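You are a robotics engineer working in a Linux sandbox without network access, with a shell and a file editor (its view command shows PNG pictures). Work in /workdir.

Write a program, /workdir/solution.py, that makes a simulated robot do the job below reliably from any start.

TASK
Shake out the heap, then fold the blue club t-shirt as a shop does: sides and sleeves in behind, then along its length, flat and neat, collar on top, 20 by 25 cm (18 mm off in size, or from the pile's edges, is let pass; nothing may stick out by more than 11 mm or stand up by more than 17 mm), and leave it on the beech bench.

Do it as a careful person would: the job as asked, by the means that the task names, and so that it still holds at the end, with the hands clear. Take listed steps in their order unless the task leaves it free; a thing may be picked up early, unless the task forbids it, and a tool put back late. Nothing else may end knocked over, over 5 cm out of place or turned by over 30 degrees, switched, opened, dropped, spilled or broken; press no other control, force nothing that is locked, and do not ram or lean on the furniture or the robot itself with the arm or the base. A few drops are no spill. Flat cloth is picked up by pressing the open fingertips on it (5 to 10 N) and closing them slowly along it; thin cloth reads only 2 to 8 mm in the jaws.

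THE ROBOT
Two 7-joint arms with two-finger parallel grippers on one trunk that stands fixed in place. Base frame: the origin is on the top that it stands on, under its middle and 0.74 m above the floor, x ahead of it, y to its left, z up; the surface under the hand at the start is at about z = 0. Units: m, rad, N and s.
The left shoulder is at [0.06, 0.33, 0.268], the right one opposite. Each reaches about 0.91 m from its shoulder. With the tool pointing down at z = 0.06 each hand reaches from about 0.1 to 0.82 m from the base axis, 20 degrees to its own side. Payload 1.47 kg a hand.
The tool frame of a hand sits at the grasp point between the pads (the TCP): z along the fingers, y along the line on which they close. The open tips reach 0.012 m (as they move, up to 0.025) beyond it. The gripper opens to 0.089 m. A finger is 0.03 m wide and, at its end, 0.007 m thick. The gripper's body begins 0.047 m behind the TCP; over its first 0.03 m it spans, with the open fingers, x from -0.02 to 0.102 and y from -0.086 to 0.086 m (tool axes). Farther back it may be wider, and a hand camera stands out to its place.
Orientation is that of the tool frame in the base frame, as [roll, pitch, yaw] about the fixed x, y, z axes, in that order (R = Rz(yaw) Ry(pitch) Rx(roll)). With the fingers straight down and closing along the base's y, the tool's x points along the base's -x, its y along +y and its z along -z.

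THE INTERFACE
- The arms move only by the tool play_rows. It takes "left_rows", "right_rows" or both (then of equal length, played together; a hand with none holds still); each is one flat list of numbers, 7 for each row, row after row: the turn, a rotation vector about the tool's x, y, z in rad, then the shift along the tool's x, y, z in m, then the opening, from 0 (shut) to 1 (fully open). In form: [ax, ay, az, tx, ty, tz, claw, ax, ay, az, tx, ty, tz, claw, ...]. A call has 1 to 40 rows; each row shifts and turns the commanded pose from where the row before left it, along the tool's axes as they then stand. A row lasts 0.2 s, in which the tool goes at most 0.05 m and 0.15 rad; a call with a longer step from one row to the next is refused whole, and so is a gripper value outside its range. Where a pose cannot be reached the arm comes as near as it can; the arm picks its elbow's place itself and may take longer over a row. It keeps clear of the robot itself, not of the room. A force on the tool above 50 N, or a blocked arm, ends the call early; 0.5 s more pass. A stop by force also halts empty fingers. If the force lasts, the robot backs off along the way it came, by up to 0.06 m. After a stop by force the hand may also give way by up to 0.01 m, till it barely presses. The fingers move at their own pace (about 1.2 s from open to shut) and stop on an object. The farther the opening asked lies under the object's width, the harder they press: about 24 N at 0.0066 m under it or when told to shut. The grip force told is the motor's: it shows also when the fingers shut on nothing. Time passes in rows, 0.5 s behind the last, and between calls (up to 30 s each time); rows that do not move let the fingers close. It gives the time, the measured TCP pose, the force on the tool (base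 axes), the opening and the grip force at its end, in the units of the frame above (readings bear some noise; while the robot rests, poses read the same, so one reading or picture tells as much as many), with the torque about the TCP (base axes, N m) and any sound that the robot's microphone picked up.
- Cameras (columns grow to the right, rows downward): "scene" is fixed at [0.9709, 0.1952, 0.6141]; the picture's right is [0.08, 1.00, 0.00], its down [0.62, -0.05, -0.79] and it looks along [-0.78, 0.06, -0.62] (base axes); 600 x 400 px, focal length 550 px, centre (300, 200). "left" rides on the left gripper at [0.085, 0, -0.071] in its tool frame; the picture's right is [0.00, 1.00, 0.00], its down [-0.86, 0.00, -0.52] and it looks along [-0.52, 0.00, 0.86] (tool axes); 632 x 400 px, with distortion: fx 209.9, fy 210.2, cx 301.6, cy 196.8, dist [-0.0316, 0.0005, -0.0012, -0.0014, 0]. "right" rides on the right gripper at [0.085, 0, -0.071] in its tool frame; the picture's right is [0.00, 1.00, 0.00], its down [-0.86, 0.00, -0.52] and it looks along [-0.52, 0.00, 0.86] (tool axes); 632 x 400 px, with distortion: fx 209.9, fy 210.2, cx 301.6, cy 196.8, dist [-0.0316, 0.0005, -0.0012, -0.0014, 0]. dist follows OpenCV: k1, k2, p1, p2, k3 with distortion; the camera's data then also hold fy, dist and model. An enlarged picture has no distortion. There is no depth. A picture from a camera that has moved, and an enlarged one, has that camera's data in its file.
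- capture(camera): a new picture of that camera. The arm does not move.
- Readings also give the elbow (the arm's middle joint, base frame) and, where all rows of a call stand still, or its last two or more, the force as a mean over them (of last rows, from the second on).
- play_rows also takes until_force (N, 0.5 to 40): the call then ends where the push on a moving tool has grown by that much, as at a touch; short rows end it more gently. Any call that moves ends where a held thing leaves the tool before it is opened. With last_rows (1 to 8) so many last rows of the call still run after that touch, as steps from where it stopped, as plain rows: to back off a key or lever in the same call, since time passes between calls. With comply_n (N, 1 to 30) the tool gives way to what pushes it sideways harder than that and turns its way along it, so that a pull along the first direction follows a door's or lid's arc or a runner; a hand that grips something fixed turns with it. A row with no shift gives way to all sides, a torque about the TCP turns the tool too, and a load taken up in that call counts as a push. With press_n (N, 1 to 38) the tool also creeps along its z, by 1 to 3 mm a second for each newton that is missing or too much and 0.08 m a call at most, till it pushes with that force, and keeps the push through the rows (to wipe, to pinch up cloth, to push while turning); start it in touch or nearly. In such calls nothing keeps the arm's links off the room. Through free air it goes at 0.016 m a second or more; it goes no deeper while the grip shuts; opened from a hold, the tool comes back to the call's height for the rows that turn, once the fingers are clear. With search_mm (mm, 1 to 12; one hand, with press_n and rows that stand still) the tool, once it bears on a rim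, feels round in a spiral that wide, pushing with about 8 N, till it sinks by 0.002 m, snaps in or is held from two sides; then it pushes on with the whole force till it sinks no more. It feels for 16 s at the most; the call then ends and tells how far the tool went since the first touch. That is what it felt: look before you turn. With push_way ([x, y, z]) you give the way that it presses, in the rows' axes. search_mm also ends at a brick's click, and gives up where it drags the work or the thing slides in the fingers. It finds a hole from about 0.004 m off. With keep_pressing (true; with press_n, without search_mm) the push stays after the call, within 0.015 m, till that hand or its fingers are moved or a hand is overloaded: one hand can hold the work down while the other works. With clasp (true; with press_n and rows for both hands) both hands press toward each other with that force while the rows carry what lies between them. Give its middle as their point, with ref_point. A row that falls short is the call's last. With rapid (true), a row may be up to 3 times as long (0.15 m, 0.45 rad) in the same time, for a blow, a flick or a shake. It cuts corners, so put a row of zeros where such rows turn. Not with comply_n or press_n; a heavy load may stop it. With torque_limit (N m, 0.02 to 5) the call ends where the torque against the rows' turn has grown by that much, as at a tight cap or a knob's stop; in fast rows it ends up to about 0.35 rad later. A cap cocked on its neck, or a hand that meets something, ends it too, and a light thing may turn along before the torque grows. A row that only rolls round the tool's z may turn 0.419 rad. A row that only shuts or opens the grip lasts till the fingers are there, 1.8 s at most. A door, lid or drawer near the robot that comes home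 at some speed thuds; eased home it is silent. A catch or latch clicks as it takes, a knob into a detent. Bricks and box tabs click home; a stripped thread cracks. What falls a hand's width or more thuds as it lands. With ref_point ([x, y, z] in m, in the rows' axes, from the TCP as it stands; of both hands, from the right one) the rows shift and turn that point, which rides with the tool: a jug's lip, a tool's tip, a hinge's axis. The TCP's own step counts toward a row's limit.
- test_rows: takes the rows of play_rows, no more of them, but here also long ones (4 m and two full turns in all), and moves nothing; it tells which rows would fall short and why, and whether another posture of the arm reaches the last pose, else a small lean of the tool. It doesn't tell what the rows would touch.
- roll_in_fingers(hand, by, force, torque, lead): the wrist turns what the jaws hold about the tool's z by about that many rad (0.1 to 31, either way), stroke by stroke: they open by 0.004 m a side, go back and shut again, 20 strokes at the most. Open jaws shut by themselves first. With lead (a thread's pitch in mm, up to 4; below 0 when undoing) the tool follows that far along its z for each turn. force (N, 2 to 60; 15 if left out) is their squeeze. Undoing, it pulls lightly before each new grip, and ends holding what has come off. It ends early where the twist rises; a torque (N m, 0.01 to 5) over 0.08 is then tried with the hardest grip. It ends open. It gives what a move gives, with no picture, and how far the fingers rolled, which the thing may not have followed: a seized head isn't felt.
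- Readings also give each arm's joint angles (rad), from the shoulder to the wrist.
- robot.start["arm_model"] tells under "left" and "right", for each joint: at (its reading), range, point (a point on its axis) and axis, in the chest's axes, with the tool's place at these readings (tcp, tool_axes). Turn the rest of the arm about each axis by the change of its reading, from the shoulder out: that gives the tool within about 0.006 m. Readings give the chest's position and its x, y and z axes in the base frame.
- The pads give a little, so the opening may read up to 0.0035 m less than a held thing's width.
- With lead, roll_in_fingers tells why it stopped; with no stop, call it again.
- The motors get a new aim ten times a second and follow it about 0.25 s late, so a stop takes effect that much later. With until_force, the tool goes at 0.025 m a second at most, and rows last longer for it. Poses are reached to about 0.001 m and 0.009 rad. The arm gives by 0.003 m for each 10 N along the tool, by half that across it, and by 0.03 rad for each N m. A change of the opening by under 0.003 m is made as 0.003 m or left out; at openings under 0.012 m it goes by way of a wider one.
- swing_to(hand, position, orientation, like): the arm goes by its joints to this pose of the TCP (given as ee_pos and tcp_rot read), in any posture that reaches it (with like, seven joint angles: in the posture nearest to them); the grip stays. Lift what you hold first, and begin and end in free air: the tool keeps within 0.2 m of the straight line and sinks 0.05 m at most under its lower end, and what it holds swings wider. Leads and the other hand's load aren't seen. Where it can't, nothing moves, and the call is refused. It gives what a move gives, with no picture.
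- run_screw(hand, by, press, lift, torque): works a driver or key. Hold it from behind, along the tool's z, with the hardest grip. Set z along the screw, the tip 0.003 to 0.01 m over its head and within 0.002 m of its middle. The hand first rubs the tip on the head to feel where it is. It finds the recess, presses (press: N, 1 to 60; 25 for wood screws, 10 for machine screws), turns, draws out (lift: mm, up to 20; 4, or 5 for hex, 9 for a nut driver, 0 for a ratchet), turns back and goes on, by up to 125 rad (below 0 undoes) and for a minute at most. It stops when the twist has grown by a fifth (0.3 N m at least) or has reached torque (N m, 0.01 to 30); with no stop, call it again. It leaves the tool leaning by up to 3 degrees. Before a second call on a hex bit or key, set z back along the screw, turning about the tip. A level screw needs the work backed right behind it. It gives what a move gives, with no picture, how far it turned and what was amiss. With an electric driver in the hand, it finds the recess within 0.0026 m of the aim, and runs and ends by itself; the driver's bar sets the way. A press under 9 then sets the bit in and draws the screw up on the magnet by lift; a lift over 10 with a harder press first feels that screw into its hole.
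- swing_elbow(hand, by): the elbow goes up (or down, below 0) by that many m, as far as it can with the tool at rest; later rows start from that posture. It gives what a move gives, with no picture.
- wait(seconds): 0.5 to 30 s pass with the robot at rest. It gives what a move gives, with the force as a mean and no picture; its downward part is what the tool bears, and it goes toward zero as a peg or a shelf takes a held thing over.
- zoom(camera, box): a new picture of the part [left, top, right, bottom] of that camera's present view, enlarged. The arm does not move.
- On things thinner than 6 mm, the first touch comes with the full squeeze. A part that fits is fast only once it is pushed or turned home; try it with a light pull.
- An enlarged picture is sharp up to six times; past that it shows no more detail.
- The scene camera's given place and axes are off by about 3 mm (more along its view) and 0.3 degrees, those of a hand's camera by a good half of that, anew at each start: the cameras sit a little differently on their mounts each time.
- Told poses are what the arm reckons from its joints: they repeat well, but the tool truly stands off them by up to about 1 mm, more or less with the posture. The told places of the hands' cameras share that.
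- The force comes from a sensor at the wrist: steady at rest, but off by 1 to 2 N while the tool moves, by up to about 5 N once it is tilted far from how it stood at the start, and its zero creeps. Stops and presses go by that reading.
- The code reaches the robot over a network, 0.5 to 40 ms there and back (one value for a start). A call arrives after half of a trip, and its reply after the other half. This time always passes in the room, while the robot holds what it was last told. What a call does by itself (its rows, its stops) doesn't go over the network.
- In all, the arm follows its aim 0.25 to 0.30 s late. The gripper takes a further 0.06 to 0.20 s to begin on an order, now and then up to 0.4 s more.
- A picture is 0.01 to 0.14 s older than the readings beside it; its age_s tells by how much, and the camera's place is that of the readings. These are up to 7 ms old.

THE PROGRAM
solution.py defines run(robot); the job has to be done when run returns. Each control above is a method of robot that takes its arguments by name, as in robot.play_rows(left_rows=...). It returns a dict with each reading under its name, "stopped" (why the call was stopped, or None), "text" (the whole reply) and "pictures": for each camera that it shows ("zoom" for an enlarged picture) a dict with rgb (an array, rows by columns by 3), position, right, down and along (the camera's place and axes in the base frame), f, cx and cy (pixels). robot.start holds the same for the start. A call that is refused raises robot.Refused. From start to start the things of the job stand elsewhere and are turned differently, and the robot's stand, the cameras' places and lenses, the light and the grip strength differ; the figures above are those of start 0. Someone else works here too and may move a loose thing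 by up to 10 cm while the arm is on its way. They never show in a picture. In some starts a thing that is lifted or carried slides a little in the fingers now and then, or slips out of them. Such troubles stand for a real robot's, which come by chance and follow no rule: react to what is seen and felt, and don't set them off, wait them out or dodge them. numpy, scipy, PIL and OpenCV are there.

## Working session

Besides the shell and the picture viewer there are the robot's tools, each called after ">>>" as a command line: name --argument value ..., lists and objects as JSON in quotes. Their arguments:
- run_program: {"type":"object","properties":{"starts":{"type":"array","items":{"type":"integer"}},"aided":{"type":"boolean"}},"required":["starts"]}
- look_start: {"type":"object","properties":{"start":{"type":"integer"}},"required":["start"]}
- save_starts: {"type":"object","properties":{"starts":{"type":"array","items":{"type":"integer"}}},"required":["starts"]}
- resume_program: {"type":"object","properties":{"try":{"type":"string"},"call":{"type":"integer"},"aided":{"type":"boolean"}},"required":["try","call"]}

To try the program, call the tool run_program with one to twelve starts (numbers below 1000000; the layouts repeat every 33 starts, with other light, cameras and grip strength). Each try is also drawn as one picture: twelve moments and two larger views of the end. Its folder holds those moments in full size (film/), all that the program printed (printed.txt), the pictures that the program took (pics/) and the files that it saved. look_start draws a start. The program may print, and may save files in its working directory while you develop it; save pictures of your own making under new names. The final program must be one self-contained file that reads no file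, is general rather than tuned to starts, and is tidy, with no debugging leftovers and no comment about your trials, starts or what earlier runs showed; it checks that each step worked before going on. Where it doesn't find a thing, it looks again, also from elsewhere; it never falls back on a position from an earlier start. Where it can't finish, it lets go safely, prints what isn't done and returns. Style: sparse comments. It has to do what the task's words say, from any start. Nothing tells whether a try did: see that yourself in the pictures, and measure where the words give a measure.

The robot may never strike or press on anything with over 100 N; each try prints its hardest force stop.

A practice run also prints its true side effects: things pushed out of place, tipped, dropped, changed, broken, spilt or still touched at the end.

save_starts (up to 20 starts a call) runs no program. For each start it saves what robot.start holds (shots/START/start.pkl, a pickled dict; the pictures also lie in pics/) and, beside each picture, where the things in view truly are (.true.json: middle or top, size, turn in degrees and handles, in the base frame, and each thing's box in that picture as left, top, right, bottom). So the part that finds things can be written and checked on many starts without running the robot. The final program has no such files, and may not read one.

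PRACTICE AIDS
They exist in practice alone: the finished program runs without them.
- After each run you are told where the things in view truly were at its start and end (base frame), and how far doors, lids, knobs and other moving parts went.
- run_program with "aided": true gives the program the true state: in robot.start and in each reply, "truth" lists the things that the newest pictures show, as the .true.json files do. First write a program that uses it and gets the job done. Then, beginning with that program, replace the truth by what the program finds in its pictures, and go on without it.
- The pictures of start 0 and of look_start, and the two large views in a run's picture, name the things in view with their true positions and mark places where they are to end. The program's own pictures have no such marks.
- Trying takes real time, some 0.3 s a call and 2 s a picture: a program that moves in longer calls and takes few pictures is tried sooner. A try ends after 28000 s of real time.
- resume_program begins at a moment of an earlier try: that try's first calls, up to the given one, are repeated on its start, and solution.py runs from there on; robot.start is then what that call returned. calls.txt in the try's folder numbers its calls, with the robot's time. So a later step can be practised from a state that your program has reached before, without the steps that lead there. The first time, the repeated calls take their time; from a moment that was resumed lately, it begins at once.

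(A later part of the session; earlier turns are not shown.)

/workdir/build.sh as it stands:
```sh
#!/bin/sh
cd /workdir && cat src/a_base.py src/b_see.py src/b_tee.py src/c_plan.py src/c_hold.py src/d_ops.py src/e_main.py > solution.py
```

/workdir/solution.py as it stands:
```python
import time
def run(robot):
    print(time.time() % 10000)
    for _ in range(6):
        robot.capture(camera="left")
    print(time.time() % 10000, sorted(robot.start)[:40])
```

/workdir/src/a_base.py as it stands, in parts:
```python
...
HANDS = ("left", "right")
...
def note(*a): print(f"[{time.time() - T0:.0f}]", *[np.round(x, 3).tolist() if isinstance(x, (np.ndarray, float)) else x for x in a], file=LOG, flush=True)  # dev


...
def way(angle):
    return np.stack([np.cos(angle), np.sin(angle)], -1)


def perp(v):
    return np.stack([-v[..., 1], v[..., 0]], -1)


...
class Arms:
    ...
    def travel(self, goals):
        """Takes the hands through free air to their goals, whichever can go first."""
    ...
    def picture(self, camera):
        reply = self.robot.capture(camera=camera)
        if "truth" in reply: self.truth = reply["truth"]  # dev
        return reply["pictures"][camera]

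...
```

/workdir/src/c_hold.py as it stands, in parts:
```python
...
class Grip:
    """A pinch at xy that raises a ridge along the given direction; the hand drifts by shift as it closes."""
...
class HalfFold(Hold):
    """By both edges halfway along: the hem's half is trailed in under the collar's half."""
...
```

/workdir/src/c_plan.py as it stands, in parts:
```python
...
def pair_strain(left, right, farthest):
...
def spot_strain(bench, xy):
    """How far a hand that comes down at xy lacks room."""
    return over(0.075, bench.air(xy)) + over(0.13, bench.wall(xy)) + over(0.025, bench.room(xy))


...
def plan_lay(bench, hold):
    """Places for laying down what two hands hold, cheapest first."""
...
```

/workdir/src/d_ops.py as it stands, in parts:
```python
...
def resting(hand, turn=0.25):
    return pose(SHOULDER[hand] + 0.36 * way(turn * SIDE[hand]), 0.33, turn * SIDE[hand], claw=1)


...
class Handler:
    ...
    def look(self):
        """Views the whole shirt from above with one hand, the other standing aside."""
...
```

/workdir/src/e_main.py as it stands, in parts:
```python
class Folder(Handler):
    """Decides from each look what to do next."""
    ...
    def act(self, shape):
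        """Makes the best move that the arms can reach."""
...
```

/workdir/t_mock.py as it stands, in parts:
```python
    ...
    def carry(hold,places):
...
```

```bash
cd /workdir && cat src/d_ops.py src/e_main.py
```

```text
PRESS = 7
EMPTY = 0.0007       # jaws narrower than this hold nothing


def airborne(hand, xy, z, yaw):
    return pose(xy, z, yaw, easy_lean(hand, xy, z))


def resting(hand, turn=0.25):
    return pose(SHOULDER[hand] + 0.36 * way(turn * SIDE[hand]), 0.33, turn * SIDE[hand], claw=1)


def other(hand):
    return HANDS[hand == "left"]


class Handler:
    """Looks at the shirt, picks it up and puts it down."""

    def __init__(self, robot):
        self.arms = Arms(robot)
        self.bench, self.spot, self.held = None, None, []

    def survey(self):
        pics = []
        for x, y, lean in ((0.3, 0.15, 0.28), (0.42, 0.27, 0.45)):
            self.arms.travel({h: pose((x, y * s), 0.48, 0, (lean, 0), 1) for h, s in SIDE.items()})
            pics += [self.arms.picture(h) for h in HANDS]
        return pics

    def search(self):
        bench = Bench(self.survey())
        self.bench = self.bench or bench
        self.spot = bench.grid.points()[bench.shirt].mean(0)

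    def view(self, hand):
        out = self.spot - SHOULDER[hand]
        xy = SHOULDER[hand] + unit(out) * np.clip(norm(out) - 0.03, 0.34, 0.52)
        if norm(xy) < 0.24:
            xy = np.array([np.sqrt(0.24 ** 2 - xy[1] ** 2), xy[1]])
        sight = self.spot - xy - 0.06 * unit(out)
        lean = 0.3 * unit(out) + unit(sight) * np.arctan2(norm(sight), 0.63)
        goals = {other(hand): resting(other(hand)), hand: pose(xy, 0.51, heading(out), lean, 1)}
        if not self.arms.travel(goals):
            self.arms.travel({h: resting(h) for h in HANDS})
            self.arms.travel(goals)
        return self.arms.picture(hand)

    def look(self):
        """Views the whole shirt from above with one hand, the other standing aside."""
        arms, grid = self.arms, Grid(*WORLD, 0.004)
        if self.spot is None:
            self.search()
        for _ in range(3):
            hand = min(HANDS, key=lambda h: abs(norm(self.spot - SHOULDER[h]) - 0.45) + 3 * arm_strain(h, self.spot, 9))
            whole, self.spot = self.view(hand), None
            found = Shape.find(whole, grid)
            xy, near = grid.points()[found], morph(found, cv2.MORPH_DILATE, 3)
            self.spot = (xy.min(0) + xy.max(0)) / 2
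            cut = near & (sample(past_fingers(whole), grid.pixels(whole)) == 0)
            if cut.sum() < 8:
                break
            note("  cut off", cut.sum())  # dev
            self.spot += 0.05 * unit(grid.points()[cut].mean(0) - self.spot)
        pixels = grid.pixels(whole)[near]
        low, size, tile = pixels.min(0), np.ptp(pixels, axis=0), np.array([142, 90])
        count = np.ceil((size - 6) / (tile - 6)).astype(int)
        tiles = []
        for index in np.ndindex(*count):
            corner = low + size / 2 - tile / 2 + (index - (count - 1) / 2) * (tile - 6)
            corner = np.clip(corner, 0, np.array(whole["rgb"].shape[1::-1]) - tile)
            if ((pixels > corner + 3) & (pixels < corner + tile - 3)).all(1).any():
                tiles.append(arms.zoom(hand, [*corner, *(corner + tile)]))
        shape = Shape(whole, tiles)
        self.looks = getattr(self, "looks", 0) + 1  # dev
        pickle.dump((whole, tiles, getattr(arms, "truth", None)), open(f"look{self.looks:02d}.pkl", "wb"))  # dev
        note("LOOK", self.looks, arms.state["clock"], hand, "area", shape.area, [{k: v for k, v in t.items() if k in ("lies_open", "top_z", "own_corners", "neck") or k == "centre" and "tub" in t["name"]} for t in getattr(arms, "truth", [])])  # dev
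        if self.bench.tub_moved([whole, arms.picture(other(hand))]):
            self.bench.add_tub(self.survey())
        return shape

    def poise(self, ways):
        """Takes the hands over their pinches, and tells whether the arms can go the whole way from there."""
        arms = self.arms
        goals = {h: resting(h, 0.9) for h in HANDS if h not in ways}
        goals.update({h: lifted(w[0], CLEAR_Z) for h, w in ways.items()})
        if not arms.travel(goals):
            if not arms.travel({h: resting(h) for h in HANDS}) or not arms.travel(goals):
                return False
        return arms.can(ways)

    def pinch(self, poses, grips):
        arms = self.arms
        arms.move({h: [lifted(p, 0.03), p] for h, p in poses.items()})
        paths = {}
        for hand, grip in grips.items():
            p = arms.pose(hand)
            paths[hand] = [p] * 4 + [pose(p[:2] + grip.shift, p[2], p[3], p[4:6])]
        arms.play(paths, press_n=PRESS)
        self.check_hold(grips)

    def check_hold(self, hands):
        if min(self.arms.gap(h) for h in hands) < EMPTY:
            raise Trouble("the cloth is not in the fingers")

    def release(self, hands, wipe=np.zeros(2)):
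        """Opens the fingers, drawing them along wipe so that the pinched ridge lies down, and lifts them clear."""
        paths = {}
        for hand in hands:
            p = self.arms.pose(hand)
            paths[hand] = [pose(p[:2] + t * wipe, max(p[2], 0.025 * norm(p[4:6]) + 0.006, z), p[3], p[4:6], OPEN) for t, z in
                           ((0.25, 0), (0.5, 0), (0.75, 0), (1, 0), (1, 0.03), (1, 0.07), (1, 0.115), (1, CLEAR_Z))]
        self.arms.play(paths)

    def shake(self, ways, count):
        paths = self.arms.paths(ways, 0.08, 0.3)
        for path in paths.values():
            top = path[-1]
            low = lifted(top, top[2] - 0.09)
            path += [top] + [low, low, top, top] * count
        self.arms.play(paths, rapid=True)

    def cone_ways(self, hand, start):
        for _, end, behind, _ in plan_cone(self.bench, hand):
            yaw = heading(behind) + np.pi * round((start[3] - heading(behind)) / np.pi)
            toward = end + 0.25 * behind - start[:2]
            points = [start, airborne(hand, start[:2] + unit(toward) * min(0.1, norm(toward)), max(start[2], 0.25), start[3])]
            yield points + [airborne(hand, end + b * behind, z, yaw)
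                            for b, z in ((0.46, 0.59), (0.25, 0.27), (0.04, 0.04), (0, 0.016))]

    def lay_cone(self, hand, points):
        self.shake({hand: points[1:3]}, 2)
        self.arms.move({hand: points[3:]}, 0.055)
        self.release([hand])
        self.spot, self.held = points[3][:2], [points[-1][:2]]

    def cone(self, hand, grip):
        """Lifts the shirt by one point, shakes it out and trails it along the bench; False if out of reach."""
        for points in self.cone_ways(hand, grip.pose(hand)):
            worst, ways = turn_wrists(self.bench, {hand: points})
            note("  cone", hand, worst, grip.xy, points[-1][:2])  # dev
            if worst < 0.01 and self.poise(ways):
                self.pinch({hand: ways[hand][0]}, {hand: grip})
                self.lay_cone(hand, ways[hand])
                return True
        return False

    @staticmethod
    def carry_way(hold, place, hand, width, yaws=None):
        """One hand's way from its pinch: up, over to where the cloth is shaken, and down along the hold's path."""
        _, end, behind, across = place
        start, top = hold.grips[hand].pose(hand), hold.path[0][1]
        turn = wrap(heading(across) - heading(hold.line))
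        middle = start[:2] - SIDE[hand] * hold.line / 2
        shaken = end + min(hold.path[0][0], top / 2) * behind
        steps = [(middle + share * (shaken - middle), z, share) for share, z in ((0.05, top / 2), (0.45, top + 0.02), (1, top + 0.04))]
        steps += [(end + b * behind, z, 1) for b, z in hold.path]
        points = [start]
        for centre, z, share in steps:
            xy = centre + SIDE[hand] * width / 2 * way(heading(hold.line) + turn * share)
            p = airborne(hand, xy, z, start[3] + turn * share)
            points.append(lifted(p, max(z, 0.005 + 0.025 * norm(p[4:6]))))
        if yaws is not None:
            for p, yaw in zip(points, yaws):
                p[3] = yaw
        return points

    def carry(self, hold, places):
        """Lifts the shirt by two points and lays it down at the first place that the arms reach; False if none."""
        arms = self.arms
        for place in places:
            worst, ways = turn_wrists(self.bench, {h: self.carry_way(hold, place, h, hold.span) for h in HANDS})
            note("  carry", hold.name, worst, *place)  # dev
            if worst < 0.01 and self.poise(ways):
                break
        else:
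            return False

        def spanning(width):
            return {h: self.carry_way(hold, place, h, width, [p[3] for p in ways[h]]) for h in HANDS}

        _, end, behind, across = place
        self.pinch({h: w[0] for h, w in ways.items()}, hold.grips)
        width = hold.span
        if hold.taut:
            width = min(hold.span, norm(hold.line)) - 0.015
            arms.move({h: w[1:4] for h, w in spanning(width).items()}, 0.08)
            apart = across * (hold.span + 0.07 - width) / 2
            arms.move({h: [arms.pose(h) + np.r_[SIDE[h] * apart, np.zeros(5)]] for h in HANDS}, 0.005, until_force=2.5)
            width = norm(arms.pose("left")[:2] - arms.pose("right")[:2]) - 0.016
            note("  taut", hold.span, norm(hold.line), width + 0.016)  # dev
            self.shake({h: w[3:4] for h, w in spanning(width).items()}, hold.shakes)
        else:
            arms.move({h: w[1:4] for h, w in spanning(width).items()}, 0.04)
            if hold.shakes:
                self.shake({h: w[3:4] for h, w in spanning(width).items()}, hold.shakes)
        self.check_hold(HANDS)
        arms.picture("scene")  # dev
        ways = {h: [w[4], *w[4:]] for h, w in spanning(width).items()}
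        if hold.name == "sides":  # dev
            arms.move({h: w[:3] for h, w in ways.items()}, 0.028)  # dev
            [arms.picture(c) for c in ("scene", "left", "right")]  # dev
            ways = {h: w[3:] for h, w in ways.items()}  # dev
        arms.move(ways, 0.045 if hold.taut else 0.028)
        if not hold.taut: [arms.picture(c) for c in ("scene", "left", "right")]  # dev
        self.release(HANDS, -hold.wipe * behind)
        self.spot = end + np.max(np.array(hold.cloth)[:, 1]) / 2 * behind
        self.held, self.turned = [w[-1][:2] for w in ways.values()], wrap(heading(across) - heading(hold.line))
        return True

    def recover(self):
        """Puts down whatever is still held, and takes the hands clear."""
        arms = self.arms
        holding = [h for h in HANDS if arms.claw[h] < 0.1 and arms.gap(h) > EMPTY and arms.pose(h)[2] > 0.12]
        keeper = max(holding, key=arms.gap, default=None)
        try:
            self.release([h for h in HANDS if h != keeper])
            if keeper:
                arms.travel({other(keeper): resting(other(keeper), 0.9)})
                for points in self.cone_ways(keeper, arms.pose(keeper)):
                    if max(knock(self.bench, p) for p in points[1:]) < 0.01 and arms.can({keeper: points[1:]}):
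                        return self.lay_cone(keeper, points)
                arms.move({keeper: [lifted(arms.pose(keeper), 0.12)]})
                self.release([keeper])
        except Trouble as trouble:
            note("recover:", str(trouble))  # dev
            arms.open_hands()


class Folder(Handler):
    """Decides from each look what to do next."""

    def __init__(self, robot):
        super().__init__(robot)
        self.last, self.up, self.area = None, None, 0
        self.stale, self.failed = Counter(), []

    def strip_hold(self, shape):
        """The pinches for the fold along the length, if the side folds came out neat."""
        box = Box(shape, self.up)
        note("STRIP", box.size, box.proud, box.filled, len(shape.orange))  # dev
        if abs(box.size[0] - WIDTH) > 0.035 or box.size[1] < 0.43 or max(box.proud[0], box.proud[2]) > 0.03:
            return []
        v = (-box.size[1] / 2 + box.outline[:, 1].max() - 0.006) / 2
        near = box.outline[np.abs(box.outline[:, 1] - v) < 0.02, 0]
        ends = np.median(near[near < 0]) + 0.014, np.median(near[near > 0]) - 0.014
        self.up = box.up
        return [(3, "half", *(Grip(box.at(u, v), box.right) for u in ends))]

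    def finished(self, shape):
        box = Box(shape, self.up)
        note("PILE", box.size, box.proud, box.filled, len(shape.orange))  # dev
        return np.abs(box.size - [WIDTH, LENGTH]).max() < 0.06

    def options(self, shape):
        found = blind_holds(shape, self.held)
        tee = recognise(shape)[0] if shape.area > 0.06 else None
        if tee: note("  tee", tee.score, tee.front, tee.printed * 1e3)  # dev
        if tee and tee.score > 0.57:
            trust = np.interp(tee.score, (0.55, 0.8), (0.5, 1))
            found += [(trust * worth, *rest) for worth, *rest in known_holds(shape, tee)]
            if tee.front:
                found += fold_lines(shape, tee)
        if self.last == "sides":
            found += self.strip_hold(shape)
        ranked = []
        for worth, name, a, b in found:
            grips = [g for g in (a, b) if g]
            worth *= 0.7 ** self.stale[name] * 0.5 ** sum(norm(g.xy - xy) < 0.015 for g in grips for xy in self.failed)
            if b is None:
                choices = [(arm_strain(h, a.xy, 0.7), (h, a)) for h in HANDS]
            else:
                choices = [(pair_strain(p.xy, q.xy, 0.7), (p, q)) for p, q in ((a, b), (b, a))]
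            crowded = sum(spot_strain(self.bench, g.xy) for g in grips)
            ranked += [(worth * np.exp(-12 * strain - 4 * crowded), name, pair) for strain, pair in choices if strain < 0.09]
        return tee, sorted(ranked, key=lambda o: -o[0])

    def make_hold(self, name, pair, tee):
        if name == "blind":
            return BlindHold(*pair)
        if name == "sides":
            return SideFold(*pair, tee)
        return HalfFold(*pair, self.up) if name == "half" else FlatHold(name, *pair, tee)

    def act(self, shape):
        """Makes the best move that the arms can reach."""
        tee, ranked = self.options(shape)
        for first in range(0, len(ranked), 6):
            planned = []
            for worth, name, pair in ranked[first:first + 6]:
                hold = None if name == "cone" else self.make_hold(name, pair, tee)
                places = list(plan_lay(self.bench, hold)) if hold else [(0,)]
                planned.append((worth * np.exp(-2 * places[0][0]), name, pair, hold, places))
                note("  option", name, worth, places[0][0], *[x for g in pair if g not in HANDS for x in (g.xy, g.own)])  # dev
            for _, name, pair, hold, places in sorted(planned, key=lambda o: -o[0]):
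                self.failed += [g.xy for g in pair if isinstance(g, Grip)]
                if hold and not hold.taut: hold.wipe = self.variant["wipe"]  # dev
                if self.carry(hold, places) if hold else self.cone(*pair):
                    note("DID", name, self.arms.state["clock"])  # dev
                    if name in ("sides", "half"):
                        self.up = way(heading(tee.up if name == "sides" else self.up) + self.turned)
                    self.last, self.area, self.failed = name, shape.area, []
                    return
        raise Trouble("no part of the shirt is within reach")

    def work(self):
        for _ in range(30):
            try:
                shape = self.look()
                if self.last == "half":
                    if self.finished(shape):
                        return True
                    self.held = []
                if self.arms.state["clock"] > 330: break  # dev
                if self.last and shape.area < self.area + 0.005:
                    self.stale[self.last] += self.last not in ("sides", "half", "cone")
                self.act(shape)
            except Trouble as trouble:
                note("TROUBLE", str(trouble))  # dev
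                self.recover()
        return False


def run(robot):
    folder = Folder(robot)
    seed = int(abs(robot.start["pictures"]["scene"]["position"][0]) * 1e4)  # dev
    folder.variant = {"wipe": (0.022, 0.04)[seed % 2]}  # dev
    note("variant", folder.variant)  # dev
    if not folder.work():
        print("The shirt is not folded neatly.")
```

```bash
cd /workdir && ./build.sh && cat >> solution.py <<'EOF'


class Stop(Exception):
    pass


def run(robot):
    f = Folder(robot)
    f.variant = {"wipe": 0.03}
    def pinch(*a): raise Stop()
    f.pinch = pinch
    shape = f.look()
    try:
        f.act(shape)
    except Stop:
        note("reached pinch", f.arms.state["clock"])
    f.arms.picture("scene")
    # half folds at a few places
    for mid, ang in (((0.42, 0.0), 0), ((0.42, 0.0), 45), ((0.42, 0.15), 135), ((0.4, -0.15), 45), ((0.3, 0.0), 135)):
        up = way(np.radians(ang)); right = -perp(up)
        a, b = Grip(np.array(mid) + 0.086 * right, right), Grip(np.array(mid) - 0.086 * right, right)
        pair = min(((a, b), (b, a)), key=lambda p: pair_strain(p[0].xy, p[1].xy, 0.7))
        note("PROBE half", mid, ang, pair_strain(pair[0].xy, pair[1].xy, 0.7), spot_strain(f.bench, a.xy), spot_strain(f.bench, b.xy))
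        hold = HalfFold(*pair, up)
        try:
            ok = f.carry(hold, list(plan_lay(f.bench, hold)))
            note("  not ok")
        except Stop:
            note("  reached pinch", f.arms.state["clock"])
            f.arms.picture("scene")
        f.arms.travel({h: resting(h) for h in HANDS})
    print("done", f.arms.state["clock"])
EOF
```

```text
(no output)
```

>>> run_program --starts '[0,1,2,13]'

```text
start 0: the program ran to its end; ended at 39 s after 30 calls; force stops 0; side effects: none; picture: runs/011_start0/film.png
truly, at the start (base frame, m): beech bench top [0.248, 0.235, 0.0], turned -90.0 degrees; blue club t-shirt middle [0.516, 0.24, 0.032], its own corners (two of the hem, then the upper outer ends) [[0.579, 0.253, 0.002], [0.505, 0.238, 0.001], [0.408, 0.292, 0.001], [0.54, 0.32, 0.001]], the middle of its top edge [0.433, 0.324, 0.003], 18% lying open; landing pad middle [0.293, 0.663, 0.024], its own corners [[0.285, 0.669, 0.001], [0.367, 0.575, 0.01], [0.304, 0.612, 0.09], [0.189, 0.777, 0.001]], 19% lying open; shirt tub middle [0.375, -0.159, 0.043], turned -25.0 degrees
truly, at the end (base frame, m): beech bench top [0.248, 0.235, 0.0], turned -90.0 degrees; blue club t-shirt middle [0.516, 0.24, 0.032], its own corners (two of the hem, then the upper outer ends) [[0.579, 0.253, 0.002], [0.505, 0.238, 0.001], [0.408, 0.292, 0.001], [0.54, 0.32, 0.001]], the middle of its top edge [0.433, 0.324, 0.003], 18% lying open; shirt tub middle [0.375, -0.159, 0.043], turned -25.0 degrees; landing pad middle [0.293, 0.663, 0.024], its own corners [[0.285, 0.669, 0.001], [0.367, 0.575, 0.01], [0.304, 0.612, 0.09], [0.189, 0.777, 0.001]], 19% lying open
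done 39.1

start 1: the program ran to its end; ended at 95 s after 65 calls; force stops 0; side effects: none; picture: runs/011_start1/film.png
truly, at the start (base frame, m): beech bench top [0.352, -0.135, 0.0], turned 90.0 degrees; blue club t-shirt middle [0.108, -0.142, 0.03], its own corners (two of the hem, then the upper outer ends) [[0.186, -0.126, 0.002], [0.105, -0.111, 0.005], [0.08, -0.06, 0.001], [0.197, -0.197, 0.001]], the middle of its top edge [0.009, -0.164, 0.009], 17% lying open; landing pad middle [0.307, -0.563, 0.024], its own corners [[0.316, -0.569, 0.001], [0.233, -0.475, 0.01], [0.296, -0.512, 0.09], [0.411, -0.677, 0.001]], 19% lying open; shirt tub middle [0.368, 0.315, 0.043], turned -163.0 degrees
truly, at the end (base frame, m): beech bench top [0.352, -0.135, 0.0], turned 90.0 degrees; blue club t-shirt middle [0.108, -0.142, 0.03], its own corners (two of the hem, then the upper outer ends) [[0.186, -0.126, 0.002], [0.105, -0.111, 0.005], [0.08, -0.06, 0.001], [0.197, -0.197, 0.001]], the middle of its top edge [0.009, -0.164, 0.009], 17% lying open; shirt tub middle [0.368, 0.315, 0.043], turned -163.0 degrees; landing pad middle [0.307, -0.563, 0.024], its own corners [[0.316, -0.569, 0.001], [0.233, -0.475, 0.01], [0.296, -0.512, 0.09], [0.411, -0.677, 0.001]], 19% lying open
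done 94.5

start 2: the program ran to its end; ended at 184 s after 178 calls; force stops 0; side effects: none; picture: runs/011_start2/film.png
truly, at the start (base frame, m): beech bench top [0.009, -0.153, 0.0], turned -45.0 degrees; blue club t-shirt middle [0.197, 0.035, 0.032], its own corners (two of the hem, then the upper outer ends) [[0.245, 0.079, 0.002], [0.189, 0.028, 0.001], [0.078, 0.024, 0.001], [0.176, 0.116, 0.001]], the middle of its top edge [0.082, 0.065, 0.003], 18% lying open
truly, at the end (base frame, m): beech bench top [0.009, -0.153, 0.0], turned -45.0 degrees; blue club t-shirt middle [0.197, 0.035, 0.032], its own corners (two of the hem, then the upper outer ends) [[0.245, 0.079, 0.002], [0.189, 0.028, 0.001], [0.078, 0.024, 0.001], [0.176, 0.116, 0.001]], the middle of its top edge [0.082, 0.065, 0.003], 18% lying open; shirt tub middle [0.218, -0.512, 0.043], turned 64.0 degrees
done 183.9

start 13: the program ran to its end; ended at 52 s after 36 calls; force stops 0; side effects: none; picture: runs/011_start13/film.png
truly, at the start (base frame, m): beech bench top [0.248, 0.235, 0.0], turned -90.0 degrees; blue club t-shirt middle [0.498, 0.238, 0.03], its own corners (two of the hem, then the upper outer ends) [[0.466, 0.164, 0.002], [0.524, 0.224, 0.005], [0.58, 0.214, 0.001], [0.402, 0.196, 0.001]], the middle of its top edge [0.535, 0.332, 0.009], 18% lying open; shirt tub middle [0.297, -0.211, 0.043], turned 8.0 degrees; landing pad middle [0.293, 0.663, 0.024], its own corners [[0.285, 0.669, 0.001], [0.367, 0.575, 0.01], [0.304, 0.612, 0.09], [0.189, 0.777, 0.001]], 19% lying open
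truly, at the end (base frame, m): beech bench top [0.248, 0.235, 0.0], turned -90.0 degrees; blue club t-shirt middle [0.498, 0.238, 0.03], its own corners (two of the hem, then the upper outer ends) [[0.466, 0.164, 0.002], [0.524, 0.224, 0.005], [0.58, 0.214, 0.001], [0.402, 0.196, 0.001]], the middle of its top edge [0.535, 0.332, 0.009], 18% lying open; shirt tub middle [0.297, -0.211, 0.043], turned 8.0 degrees; landing pad middle [0.293, 0.663, 0.024], its own corners [[0.285, 0.669, 0.001], [0.367, 0.575, 0.01], [0.304, 0.612, 0.09], [0.189, 0.777, 0.001]], 19% lying open
done 52.1
```

```bash
cd /workdir; for s in 0 1; do echo == $s; cut -c1-260 runs/011_start$s/log.txt; done
```

```text
== 0
[3]    swing 3.0 l [0.299, 0.15, 0.481, -0.004, 0.284, -0.004, 0.999] [0.6, -0.6, 0.1, 1.8, -0.1, 1.7, 0.7] 
[6]    swing 7.2 r [0.3, -0.149, 0.48, 0.0, 0.281, 0.002, 0.999] [0.6, -0.6, 0.1, 1.8, -0.1, 1.7, 0.7] 
[10]    swing 8.4 l [0.42, 0.27, 0.48, -0.001, 0.45, -0.003, 0.999] [0.2, -0.6, -0.0, 2.0, -0.1, 1.4, 0.2] 
[12]    swing 9.6 r [0.42, -0.27, 0.48, -0.002, 0.447, 0.005, 0.999] [0.2, -0.6, 0.0, 2.0, -0.1, 1.4, 0.2] 
[15] TUB 0.51188797 [0.372, -0.16] 154.0
[17]    swing 12.4 r [0.409, -0.419, 0.33, -0.248, -0.0, -0.001, 0.999] [-0.2, -0.4, -0.0, 2.1, -0.0, 1.5, 0.0] 
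[19]    swing 13.8 l [0.484, 0.254, 0.51, -0.175, 0.249, -0.047, 0.999] [0.2, -0.2, -0.0, 1.4, -0.0, 1.7, 0.0] 
[22] LOOK 1 13.8 left area 0.031 []
[23]   tub check 0.47583926 0.47583926 [0.0, 0.0]
[23]   option cone 0.17 0 [0.402, 0.285] None
[23]   option cone 0.164 0 [0.402, 0.285] None
[23]   option cone 0.16 0 [0.578, 0.17] None
[23]   option cone 0.149 0 [0.571, 0.309] None
[23]   option cone 0.144 0 [0.441, 0.314] None
[23]   option cone 0.144 0 [0.6, 0.228] None
[24]   cone left 0.0 [0.402, 0.285] [0.61, -0.0]
[26]    swing 16.0 r [0.283, -0.612, 0.33, -0.906, 0.006, 0.002, 0.999] [-0.9, -0.4, -0.0, 2.1, -0.0, 1.5, 0.0] 
[28]    swing 18.0 l [0.402, 0.285, 0.16, -0.358, 0.003, 0.0, 0.999] [0.2, -0.4, -0.0, 2.5, -0.0, 1.0, -0.2] 
[30]    play 19.5 1 {} l [0.402, 0.285, 0.16] 0.045 [0.0, 0.1, -0.2] [0.2, -0.4, -0.0, 2.5, -0.0, 1.0, -0.2] 0.0 
[30] reached pinch 19.5
[31] PROBE half (0.42, 0.0) 0 0.0 0.158 0.0
[31]   carry half 0.113 0.0 [0.34, 0.165] [0.793, 0.609] [-0.609, 0.793]
[31]   carry half 0.099 0.0 [0.325, 0.105] [0.383, 0.924] [-0.924, 0.383]
[31]   carry half 0.099 0.0 [0.355, 0.24] [1.0, 0.0] [-0.0, 1.0]
[31]   carry half 0.099 0.0 [0.325, 0.285] [0.991, -0.131] [0.131, 0.991]
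[31]   carry half 0.099 0.0 [0.295, 0.24] [0.991, -0.131] [0.131, 0.991]
[31]   carry half 0.099 0.0 [0.295, 0.24] [0.924, -0.383] [0.383, 0.924]
[31]   not ok
[32]    swing 21.0 l [0.409, 0.419, 0.33, 0.246, 0.004, -0.003, 0.5] [-0.2, -0.4, -0.0, 2.1, 0.0, 1.5, -0.0] 
[35]    swing 23.2 r [0.409, -0.42, 0.33, -0.253, 0.002, -0.0, 0.999] [-0.2, -0.4, -0.0, 2.1, -0.0, 1.5, 0.0] 
[36]    play 24.8 1 {} l [0.409, 0.419, 0.33] 0.089 [0.0, -0.2, -0.1] [-0.2, -0.4, -0.0, 2.1, -0.0, 1.5, 0.0] -0.0 
[36] PROBE half (0.42, 0.0) 45 0.0 0.055 0.0
[36]   carry half 0.066 0.0 [0.34, 0.165] [0.793, 0.609] [-0.609, 0.793]
[36]   carry half 0.066 0.0 [0.325, 0.105] [0.383, 0.924] [-0.924, 0.383]
[36]   carry half 0.066 0.0 [0.355, 0.24] [1.0, 0.0] [-0.0, 1.0]
[36]   carry half 0.066 0.0 [0.325, 0.285] [0.991, -0.131] [0.131, 0.991]
[36]   carry half 0.066 0.0 [0.295, 0.24] [0.991, -0.131] [0.131, 0.991]
[36]   carry half 0.066 0.0 [0.295, 0.24] [0.924, -0.383] [0.383, 0.924]
[36]   not ok
[36] PROBE half (0.42, 0.15) 135 0.01 0.0 0.0
[37]   carry half 0.0 0.0 [0.55, 0.12] [-0.966, 0.259] [0.259, 0.966]
[39]    swing 27.1 l [0.481, 0.211, 0.159, 0.784, 0.001, -0.001, 1.0] [0.2, -0.1, 0.1, 2.2, 0.0, 1.0, 1.1] 
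[42]    swing 29.9 r [0.36, 0.089, 0.161, 0.785, -0.003, 0.003, 0.999] [0.9, 0.2, 0.0, 1.9, -0.0, 1.0, 0.2] 
[44]    play 32.2 1 {} l [0.481, 0.211, 0.16] 0.045 [0.0, -0.1, 0.0] [0.2, -0.1, 0.1, 2.2, 0.0, 1.0, 1.1] 0.09 r [0.359, 0.09, 0.16] 0.044 [0.1, 0.1, 0.4] [0.9, 0.2, 0.0, 1.9, -0.0, 1.0, 0.2] 0.12 
[45]   reached pinch 32.2
[48]    swing 34.2 l [0.408, 0.419, 0.331, 0.25, 0.004, 0.003, 0.5] [-0.2, -0.4, -0.0, 2.1, -0.0, 1.5, 0.0] 
[51]    swing 37.0 r [0.409, -0.419, 0.33, -0.249, -0.002, 0.001, 0.5] [-0.2, -0.4, -0.0, 2.1, -0.0, 1.5, 0.0] 
[53]    play 39.1 1 {} l [0.408, 0.419, 0.33] 0.089 [0.0, -0.2, -0.1] [-0.2, -0.4, -0.0, 2.1, -0.0, 1.5, 0.0] -0.0 r [0.409, -0.419, 0.33] 0.089 [0.4, 0.2, 0.3] [-0.2, -0.4, -0.0, 2.1, -0.0, 1.5, 0.0] -0.0 
[53] PROBE half (0.4, -0.15) 45 0.009 0.203 0.239
[53]   carry half 0.122 0.0 [0.34, 0.165] [0.793, 0.609] [-0.609, 0.793]
[53]   carry half 0.122 0.0 [0.325, 0.105] [0.383, 0.924] [-0.924, 0.383]
[53]   carry half 0.122 0.0 [0.355, 0.24] [1.0, 0.0] [-0.0, 1.0]
[53]   carry half 0.122 0.0 [0.325, 0.285] [0.991, -0.131] [0.131, 0.991]
[53]   carry half 0.122 0.0 [0.295, 0.24] [0.991, -0.131] [0.131, 0.991]
[53]   carry half 0.122 0.0 [0.295, 0.24] [0.924, -0.383] [0.383, 0.924]
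[53]   not ok
[53] PROBE half (0.3, 0.0) 135 0.0 0.0 0.09
[53]   carry half 0.084 0.0 [0.55, 0.12] [-0.966, 0.259] [0.259, 0.966]
[53]   carry half 0.084 0.0 [0.52, 0.15] [-0.924, 0.383] [0.383, 0.924]
[53]   carry half 0.084 0.0 [0.55, 0.165] [-0.991, 0.131] [0.131, 0.991]
[53]   carry half 0.084 0.0 [0.55, 0.225] [-0.991, 0.131] [0.131, 0.991]
[53]   carry half 0.084 0.0 [0.505, 0.105] [-0.924, 0.383] [0.383, 0.924]
[53]   carry half 0.084 0.0 [0.58, 0.195] [-1.0, 0.0] [0.0, 1.0]
[53]   not ok
== 1
[5]    swing 4.2 l [0.3, 0.15, 0.48, -0.005, 0.281, -0.005, 1.0] [0.6, -0.6, 0.1, 1.8, -0.1, 1.7, 0.7] 
[9]    swing 7.0 r [0.3, -0.15, 0.479, -0.001, 0.281, -0.006, 1.0] [0.6, -0.6, 0.1, 1.8, -0.1, 1.7, 0.7] 
[13]    swing 8.5 l [0.42, 0.27, 0.48, -0.0, 0.452, -0.002, 1.0] [0.2, -0.6, 0.0, 2.0, -0.1, 1.4, 0.2] 
[15]    swing 9.8 r [0.42, -0.271, 0.48, 0.001, 0.447, -0.003, 1.0] [0.2, -0.6, 0.0, 2.0, -0.1, 1.4, 0.2] 
[18] TUB 0.40764076 [0.368, 0.316] 16.0
[21]    swing 12.7 r [0.409, -0.419, 0.33, -0.253, -0.002, 0.002, 1.0] [-0.2, -0.4, -0.0, 2.1, -0.0, 1.5, 0.0] 
[24]    swing 15.2 l [0.213, -0.112, 0.51, -1.463, -0.136, -0.253, 1.0] [1.0, 0.0, 0.1, 1.2, 0.2, 1.8, -0.3] 
[26] LOOK 1 15.2 left area 0.032 []
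[27]   tub check 0.32469112 0.20407502 [-0.336, 0.06]
[31]    swing 18.7 l [0.3, 0.149, 0.48, -0.004, 0.283, -0.003, 1.0] [0.6, -0.6, 0.1, 1.8, -0.1, 1.7, 0.7] 
[34]    swing 20.5 r [0.299, -0.149, 0.48, -0.001, 0.283, -0.004, 1.0] [0.6, -0.6, 0.1, 1.8, -0.1, 1.7, 0.7] 
[37]    swing 21.9 l [0.42, 0.27, 0.48, -0.0, 0.45, -0.002, 1.0] [0.2, -0.6, 0.0, 2.0, -0.1, 1.4, 0.2] 
[38]    swing 23.2 r [0.42, -0.27, 0.48, 0.004, 0.449, 0.0, 1.0] [0.2, -0.6, 0.0, 2.0, -0.1, 1.4, 0.2] 
[40] TUB 0.41174048 [0.368, 0.316] 16.0
[40]   option cone 0.18 0 [0.214, -0.19] None
[40]   option cone 0.123 0 [0.214, -0.19] None
[40]   option cone 0.121 0 [0.179, -0.106] None
[40]   option cone 0.121 0 [0.179, -0.106] None
[41]   cone left 0.0 [0.214, -0.19] [0.16, 0.105]
[43]    swing 26.1 r [0.284, -0.613, 0.33, -0.897, 0.001, -0.002, 1.0] [-0.9, -0.4, -0.0, 2.1, -0.0, 1.5, 0.0] 
[47]    swing 28.9 l [0.215, -0.19, 0.16, 0.07, -0.003, -0.001, 1.0] [1.2, 0.3, 0.0, 1.8, -0.0, 1.1, 1.4] 
[49]    play 31.3 1 {} l [0.214, -0.19, 0.16] 0.045 [0.3, -0.4, -0.1] [1.2, 0.3, 0.0, 1.8, -0.0, 1.1, 1.4] 0.1 
[50] reached pinch 31.3
[50] PROBE half (0.42, 0.0) 0 0.0 0.0 0.0
[51]   carry half 0.0 0.0 [0.295, -0.135] [0.707, 0.707] [-0.707, 0.707]
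[52]    swing 33.3 l [0.42, 0.087, 0.16, 1.571, -0.0, -0.002, 0.5] [0.7, -0.1, -0.1, 2.2, -0.0, 1.0, 2.2] 
[56]    swing 36.5 r [0.42, -0.086, 0.16, -1.571, -0.004, 0.0, 1.0] [0.5, -0.1, 0.1, 2.2, 0.0, 1.0, 2.2] 
[58]    play 38.0 1 {} r [0.42, -0.085, 0.16] 0.045 [-0.3, -0.1, -0.1] [0.5, -0.1, 0.1, 2.2, 0.0, 1.0, 2.2] 0.09 
[59]   reached pinch 38.0
[63]    swing 41.3 l [0.409, 0.419, 0.33, 0.253, -0.003, 0.003, 0.5] [-0.2, -0.4, -0.0, 2.1, -0.0, 1.5, 0.0] 
[67]    swing 44.5 r [0.409, -0.419, 0.33, -0.251, 0.004, 0.001, 0.5] [-0.2, -0.4, -0.0, 2.1, -0.0, 1.5, 0.0] 
[69]    play 46.1 1 {} l [0.409, 0.419, 0.33] 0.089 [0.3, -0.2, 0.4] [-0.2, -0.4, -0.0, 2.1, -0.0, 1.5, 0.0] -0.0 r [0.409, -0.419, 0.33] 0.089 [-0.1, 0.2, 0.1] [-0.2, -0.4, -0.0, 2.1, -0.0, 1.5, 0.0] -0.0 
[69] PROBE half (0.42, 0.0) 45 0.0 0.0 0.0
[69]   carry half 0.0 0.0 [0.295, -0.135] [0.707, 0.707] [-0.707, 0.707]
[71]    swing 48.3 l [0.358, 0.061, 0.16, -0.786, 0.0, 0.0, 1.0] [0.7, -0.2, 0.0, 2.4, 0.0, 1.0, -0.1] 
[73]    swing 50.7 r [0.48, -0.06, 0.16, -0.785, 0.002, -0.001, 1.0] [0.6, 0.1, 0.0, 2.0, -0.0, 1.0, 1.4] 
[75]    play 52.3 1 {} l [0.359, 0.061, 0.16] 0.044 [0.1, 0.0, 0.1] [0.7, -0.2, 0.0, 2.4, 0.0, 1.0, -0.1] 0.06 r [0.481, -0.061, 0.16] 0.045 [0.1, -0.2, 0.4] [0.5, 0.1, 0.0, 2.0, -0.0, 1.0, 1.4] 0.14 
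[75]   reached pinch 52.3
[79]    swing 55.1 l [0.409, 0.419, 0.33, 0.244, -0.001, -0.004, 0.5] [-0.2, -0.4, -0.0, 2.1, 0.0, 1.5, -0.0] 
[81]    swing 57.4 r [0.409, -0.419, 0.33, -0.25, 0.001, -0.004, 0.5] [-0.2, -0.4, -0.0, 2.1, -0.0, 1.5, 0.0] 
[83]    play 59.8 1 {} l [0.409, 0.419, 0.33] 0.089 [0.4, -0.3, 0.3] [-0.2, -0.4, -0.0, 2.1, 0.0, 1.5, 0.0] -0.0 r [0.409, -0.419, 0.33] 0.089 [-0.4, -0.1, 0.1] [-0.2, -0.4, -0.0, 2.1, -0.0, 1.5, 0.0] -0.0 
[83] PROBE half (0.42, 0.15) 135 0.01 0.068 0.0
[83]   carry half 0.072 0.0 [0.475, -0.09] [-0.966, 0.259] [0.259, 0.966]
[83]   carry half 0.072 0.0 [0.475, -0.135] [-0.793, 0.609] [0.609, 0.793]
[83]   carry half 0.072 0.0 [0.475, -0.135] [-0.924, 0.383] [0.383, 0.924]
[83]   carry half 0.072 0.0 [0.55, 0.045] [-0.793, -0.609] [-0.609, 0.793]
[83]   carry half 0.072 0.0 [0.475, -0.165] [-0.609, 0.793] [0.793, 0.609]
[83]   carry half 0.072 0.0 [0.55, 0.045] [-0.966, -0.259] [-0.259, 0.966]
[83]   not ok
[83] PROBE half (0.4, -0.15) 45 0.009 0.0 0.0
[83]   carry half 0.0 0.0 [0.295, -0.135] [0.707, 0.707] [-0.707, 0.707]
[85]    swing 62.4 l [0.339, -0.09, 0.159, -0.785, 0.003, 0.003, 1.0] [1.0, 0.2, 0.0, 2.0, -0.0, 1.0, 0.2] 
[87]    swing 64.4 r [0.46, -0.211, 0.159, -0.782, 0.003, -0.003, 1.0] [0.3, -0.1, 0.0, 2.3, 0.0, 1.0, 1.1] 
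[88]    play 66.0 1 {} l [0.339, -0.09, 0.16] 0.044 [0.2, -0.2, 0.2] [1.0, 0.2, 0.0, 2.0, -0.0, 1.0, 0.2] 0.12 r [0.461, -0.211, 0.161] 0.044 [-0.2, 0.0, 0.1] [0.3, -0.1, 0.0, 2.3, 0.0, 1.0, 1.1] 0.08 
[89]   reached pinch 66.0
[92]    swing 68.2 l [0.409, 0.42, 0.331, 0.251, 0.005, -0.002, 0.5] [-0.2, -0.4, -0.0, 2.1, -0.0, 1.5, 0.0] 
[93]    swing 70.2 r [0.409, -0.42, 0.33, -0.253, -0.002, -0.001, 0.5] [-0.2, -0.4, -0.0, 2.1, -0.0, 1.5, 0.0] 
[95]    play 71.7 1 {} l [0.408, 0.419, 0.33] 0.089 [0.1, -0.1, 0.2] [-0.2, -0.4, -0.0, 2.1, -0.0, 1.5, 0.0] -0.0 r [0.409, -0.42, 0.33] 0.089 [-0.3, 0.2, 0.0] [-0.2, -0.4, -0.0, 2.1, -0.0, 1.5, 0.0] -0.0 
[95] PROBE half (0.3, 0.0) 135 0.0 0.0 0.0
[95]   carry half 0.0 0.0 [0.475, -0.09] [-0.966, 0.259] [0.259, 0.966]
[98]    swing 74.5 l [0.361, 0.061, 0.16, -2.354, 0.002, 0.004, 1.0] [0.9, -0.2, -0.1, 2.4, -0.0, 1.0, -1.6] 
[98]    swing refused right [0.239, -0.061, 0.16, 0.785, 0.0, 0.0, 0.5] it found no way there; nothing moved
[98]    swing refused right [0.239, -0.061, 0.16, 0.785, 0.0, 0.0, 0.5] it found no way there; nothing moved
[101]    swing 77.1 l [0.408, 0.419, 0.33, 0.25, -0.002, -0.002, 1.0] [-0.2, -0.4, -0.0, 2.1, -0.0, 1.5, 0.0] 
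[103]    swing 79.7 l [0.36, 0.061, 0.16, -2.362, 0.0, 0.003, 1.0] [0.9, -0.2, -0.2, 2.3, -0.0, 1.0, -1.6] 
[104]    swing refused right [0.239, -0.061, 0.16, 0.785, 0.0, 0.0, 0.5] it found no way there; nothing moved
[104]    swing refused right [0.239, -0.061, 0.16, 0.785, 0.0, 0.0, 0.5] it found no way there; nothing moved
[104]   carry half 0.0 0.0 [0.475, -0.135] [-0.793, 0.609] [0.609, 0.793]
[107]    swing 84.0 l [0.361, 0.061, 0.16, 0.786, 0.003, -0.003, 1.0] [0.7, -0.2, 0.1, 2.4, 0.0, 1.0, 1.5] 
[109]    swing 85.7 r [0.239, -0.061, 0.159, 0.787, 0.001, -0.004, 1.0] [0.3, -0.6, 0.6, 2.6, 0.4, 1.1, -0.1] 
[111]    play 87.3 1 {} l [0.361, 0.061, 0.16] 0.044 [0.2, -0.1, 0.1] [0.7, -0.2, 0.0, 2.4, 0.0, 1.0, 1.5] 0.06 r [0.239, -0.061, 0.159] 0.045 [-0.2, -0.4, 0.1] [0.3, -0.6, 0.6, 2.6, 0.4, 1.1, -0.1] -0.07 
[111]   reached pinch 87.3
[114]    swing 89.8 l [0.409, 0.42, 0.33, 0.251, -0.004, -0.0, 0.5] [-0.2, -0.4, -0.0, 2.1, -0.0, 1.5, 0.0] 
[116]    swing 92.1 r [0.409, -0.417, 0.33, -0.248, 0.002, -0.002, 0.5] [-0.3, -0.4, 0.0, 2.1, 0.0, 1.5, -0.0] 
[117]    play 94.5 1 {} l [0.409, 0.419, 0.33] 0.089 [0.1, -0.4, 0.3] [-0.2, -0.4, -0.0, 2.1, -0.0, 1.5, 0.0] -0.0 r [0.409, -0.42, 0.33] 0.089 [-0.4, -0.4, -0.3] [-0.3, -0.4, 0.0, 2.1, 0.0, 1.5, -0.0] -0.0 
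```

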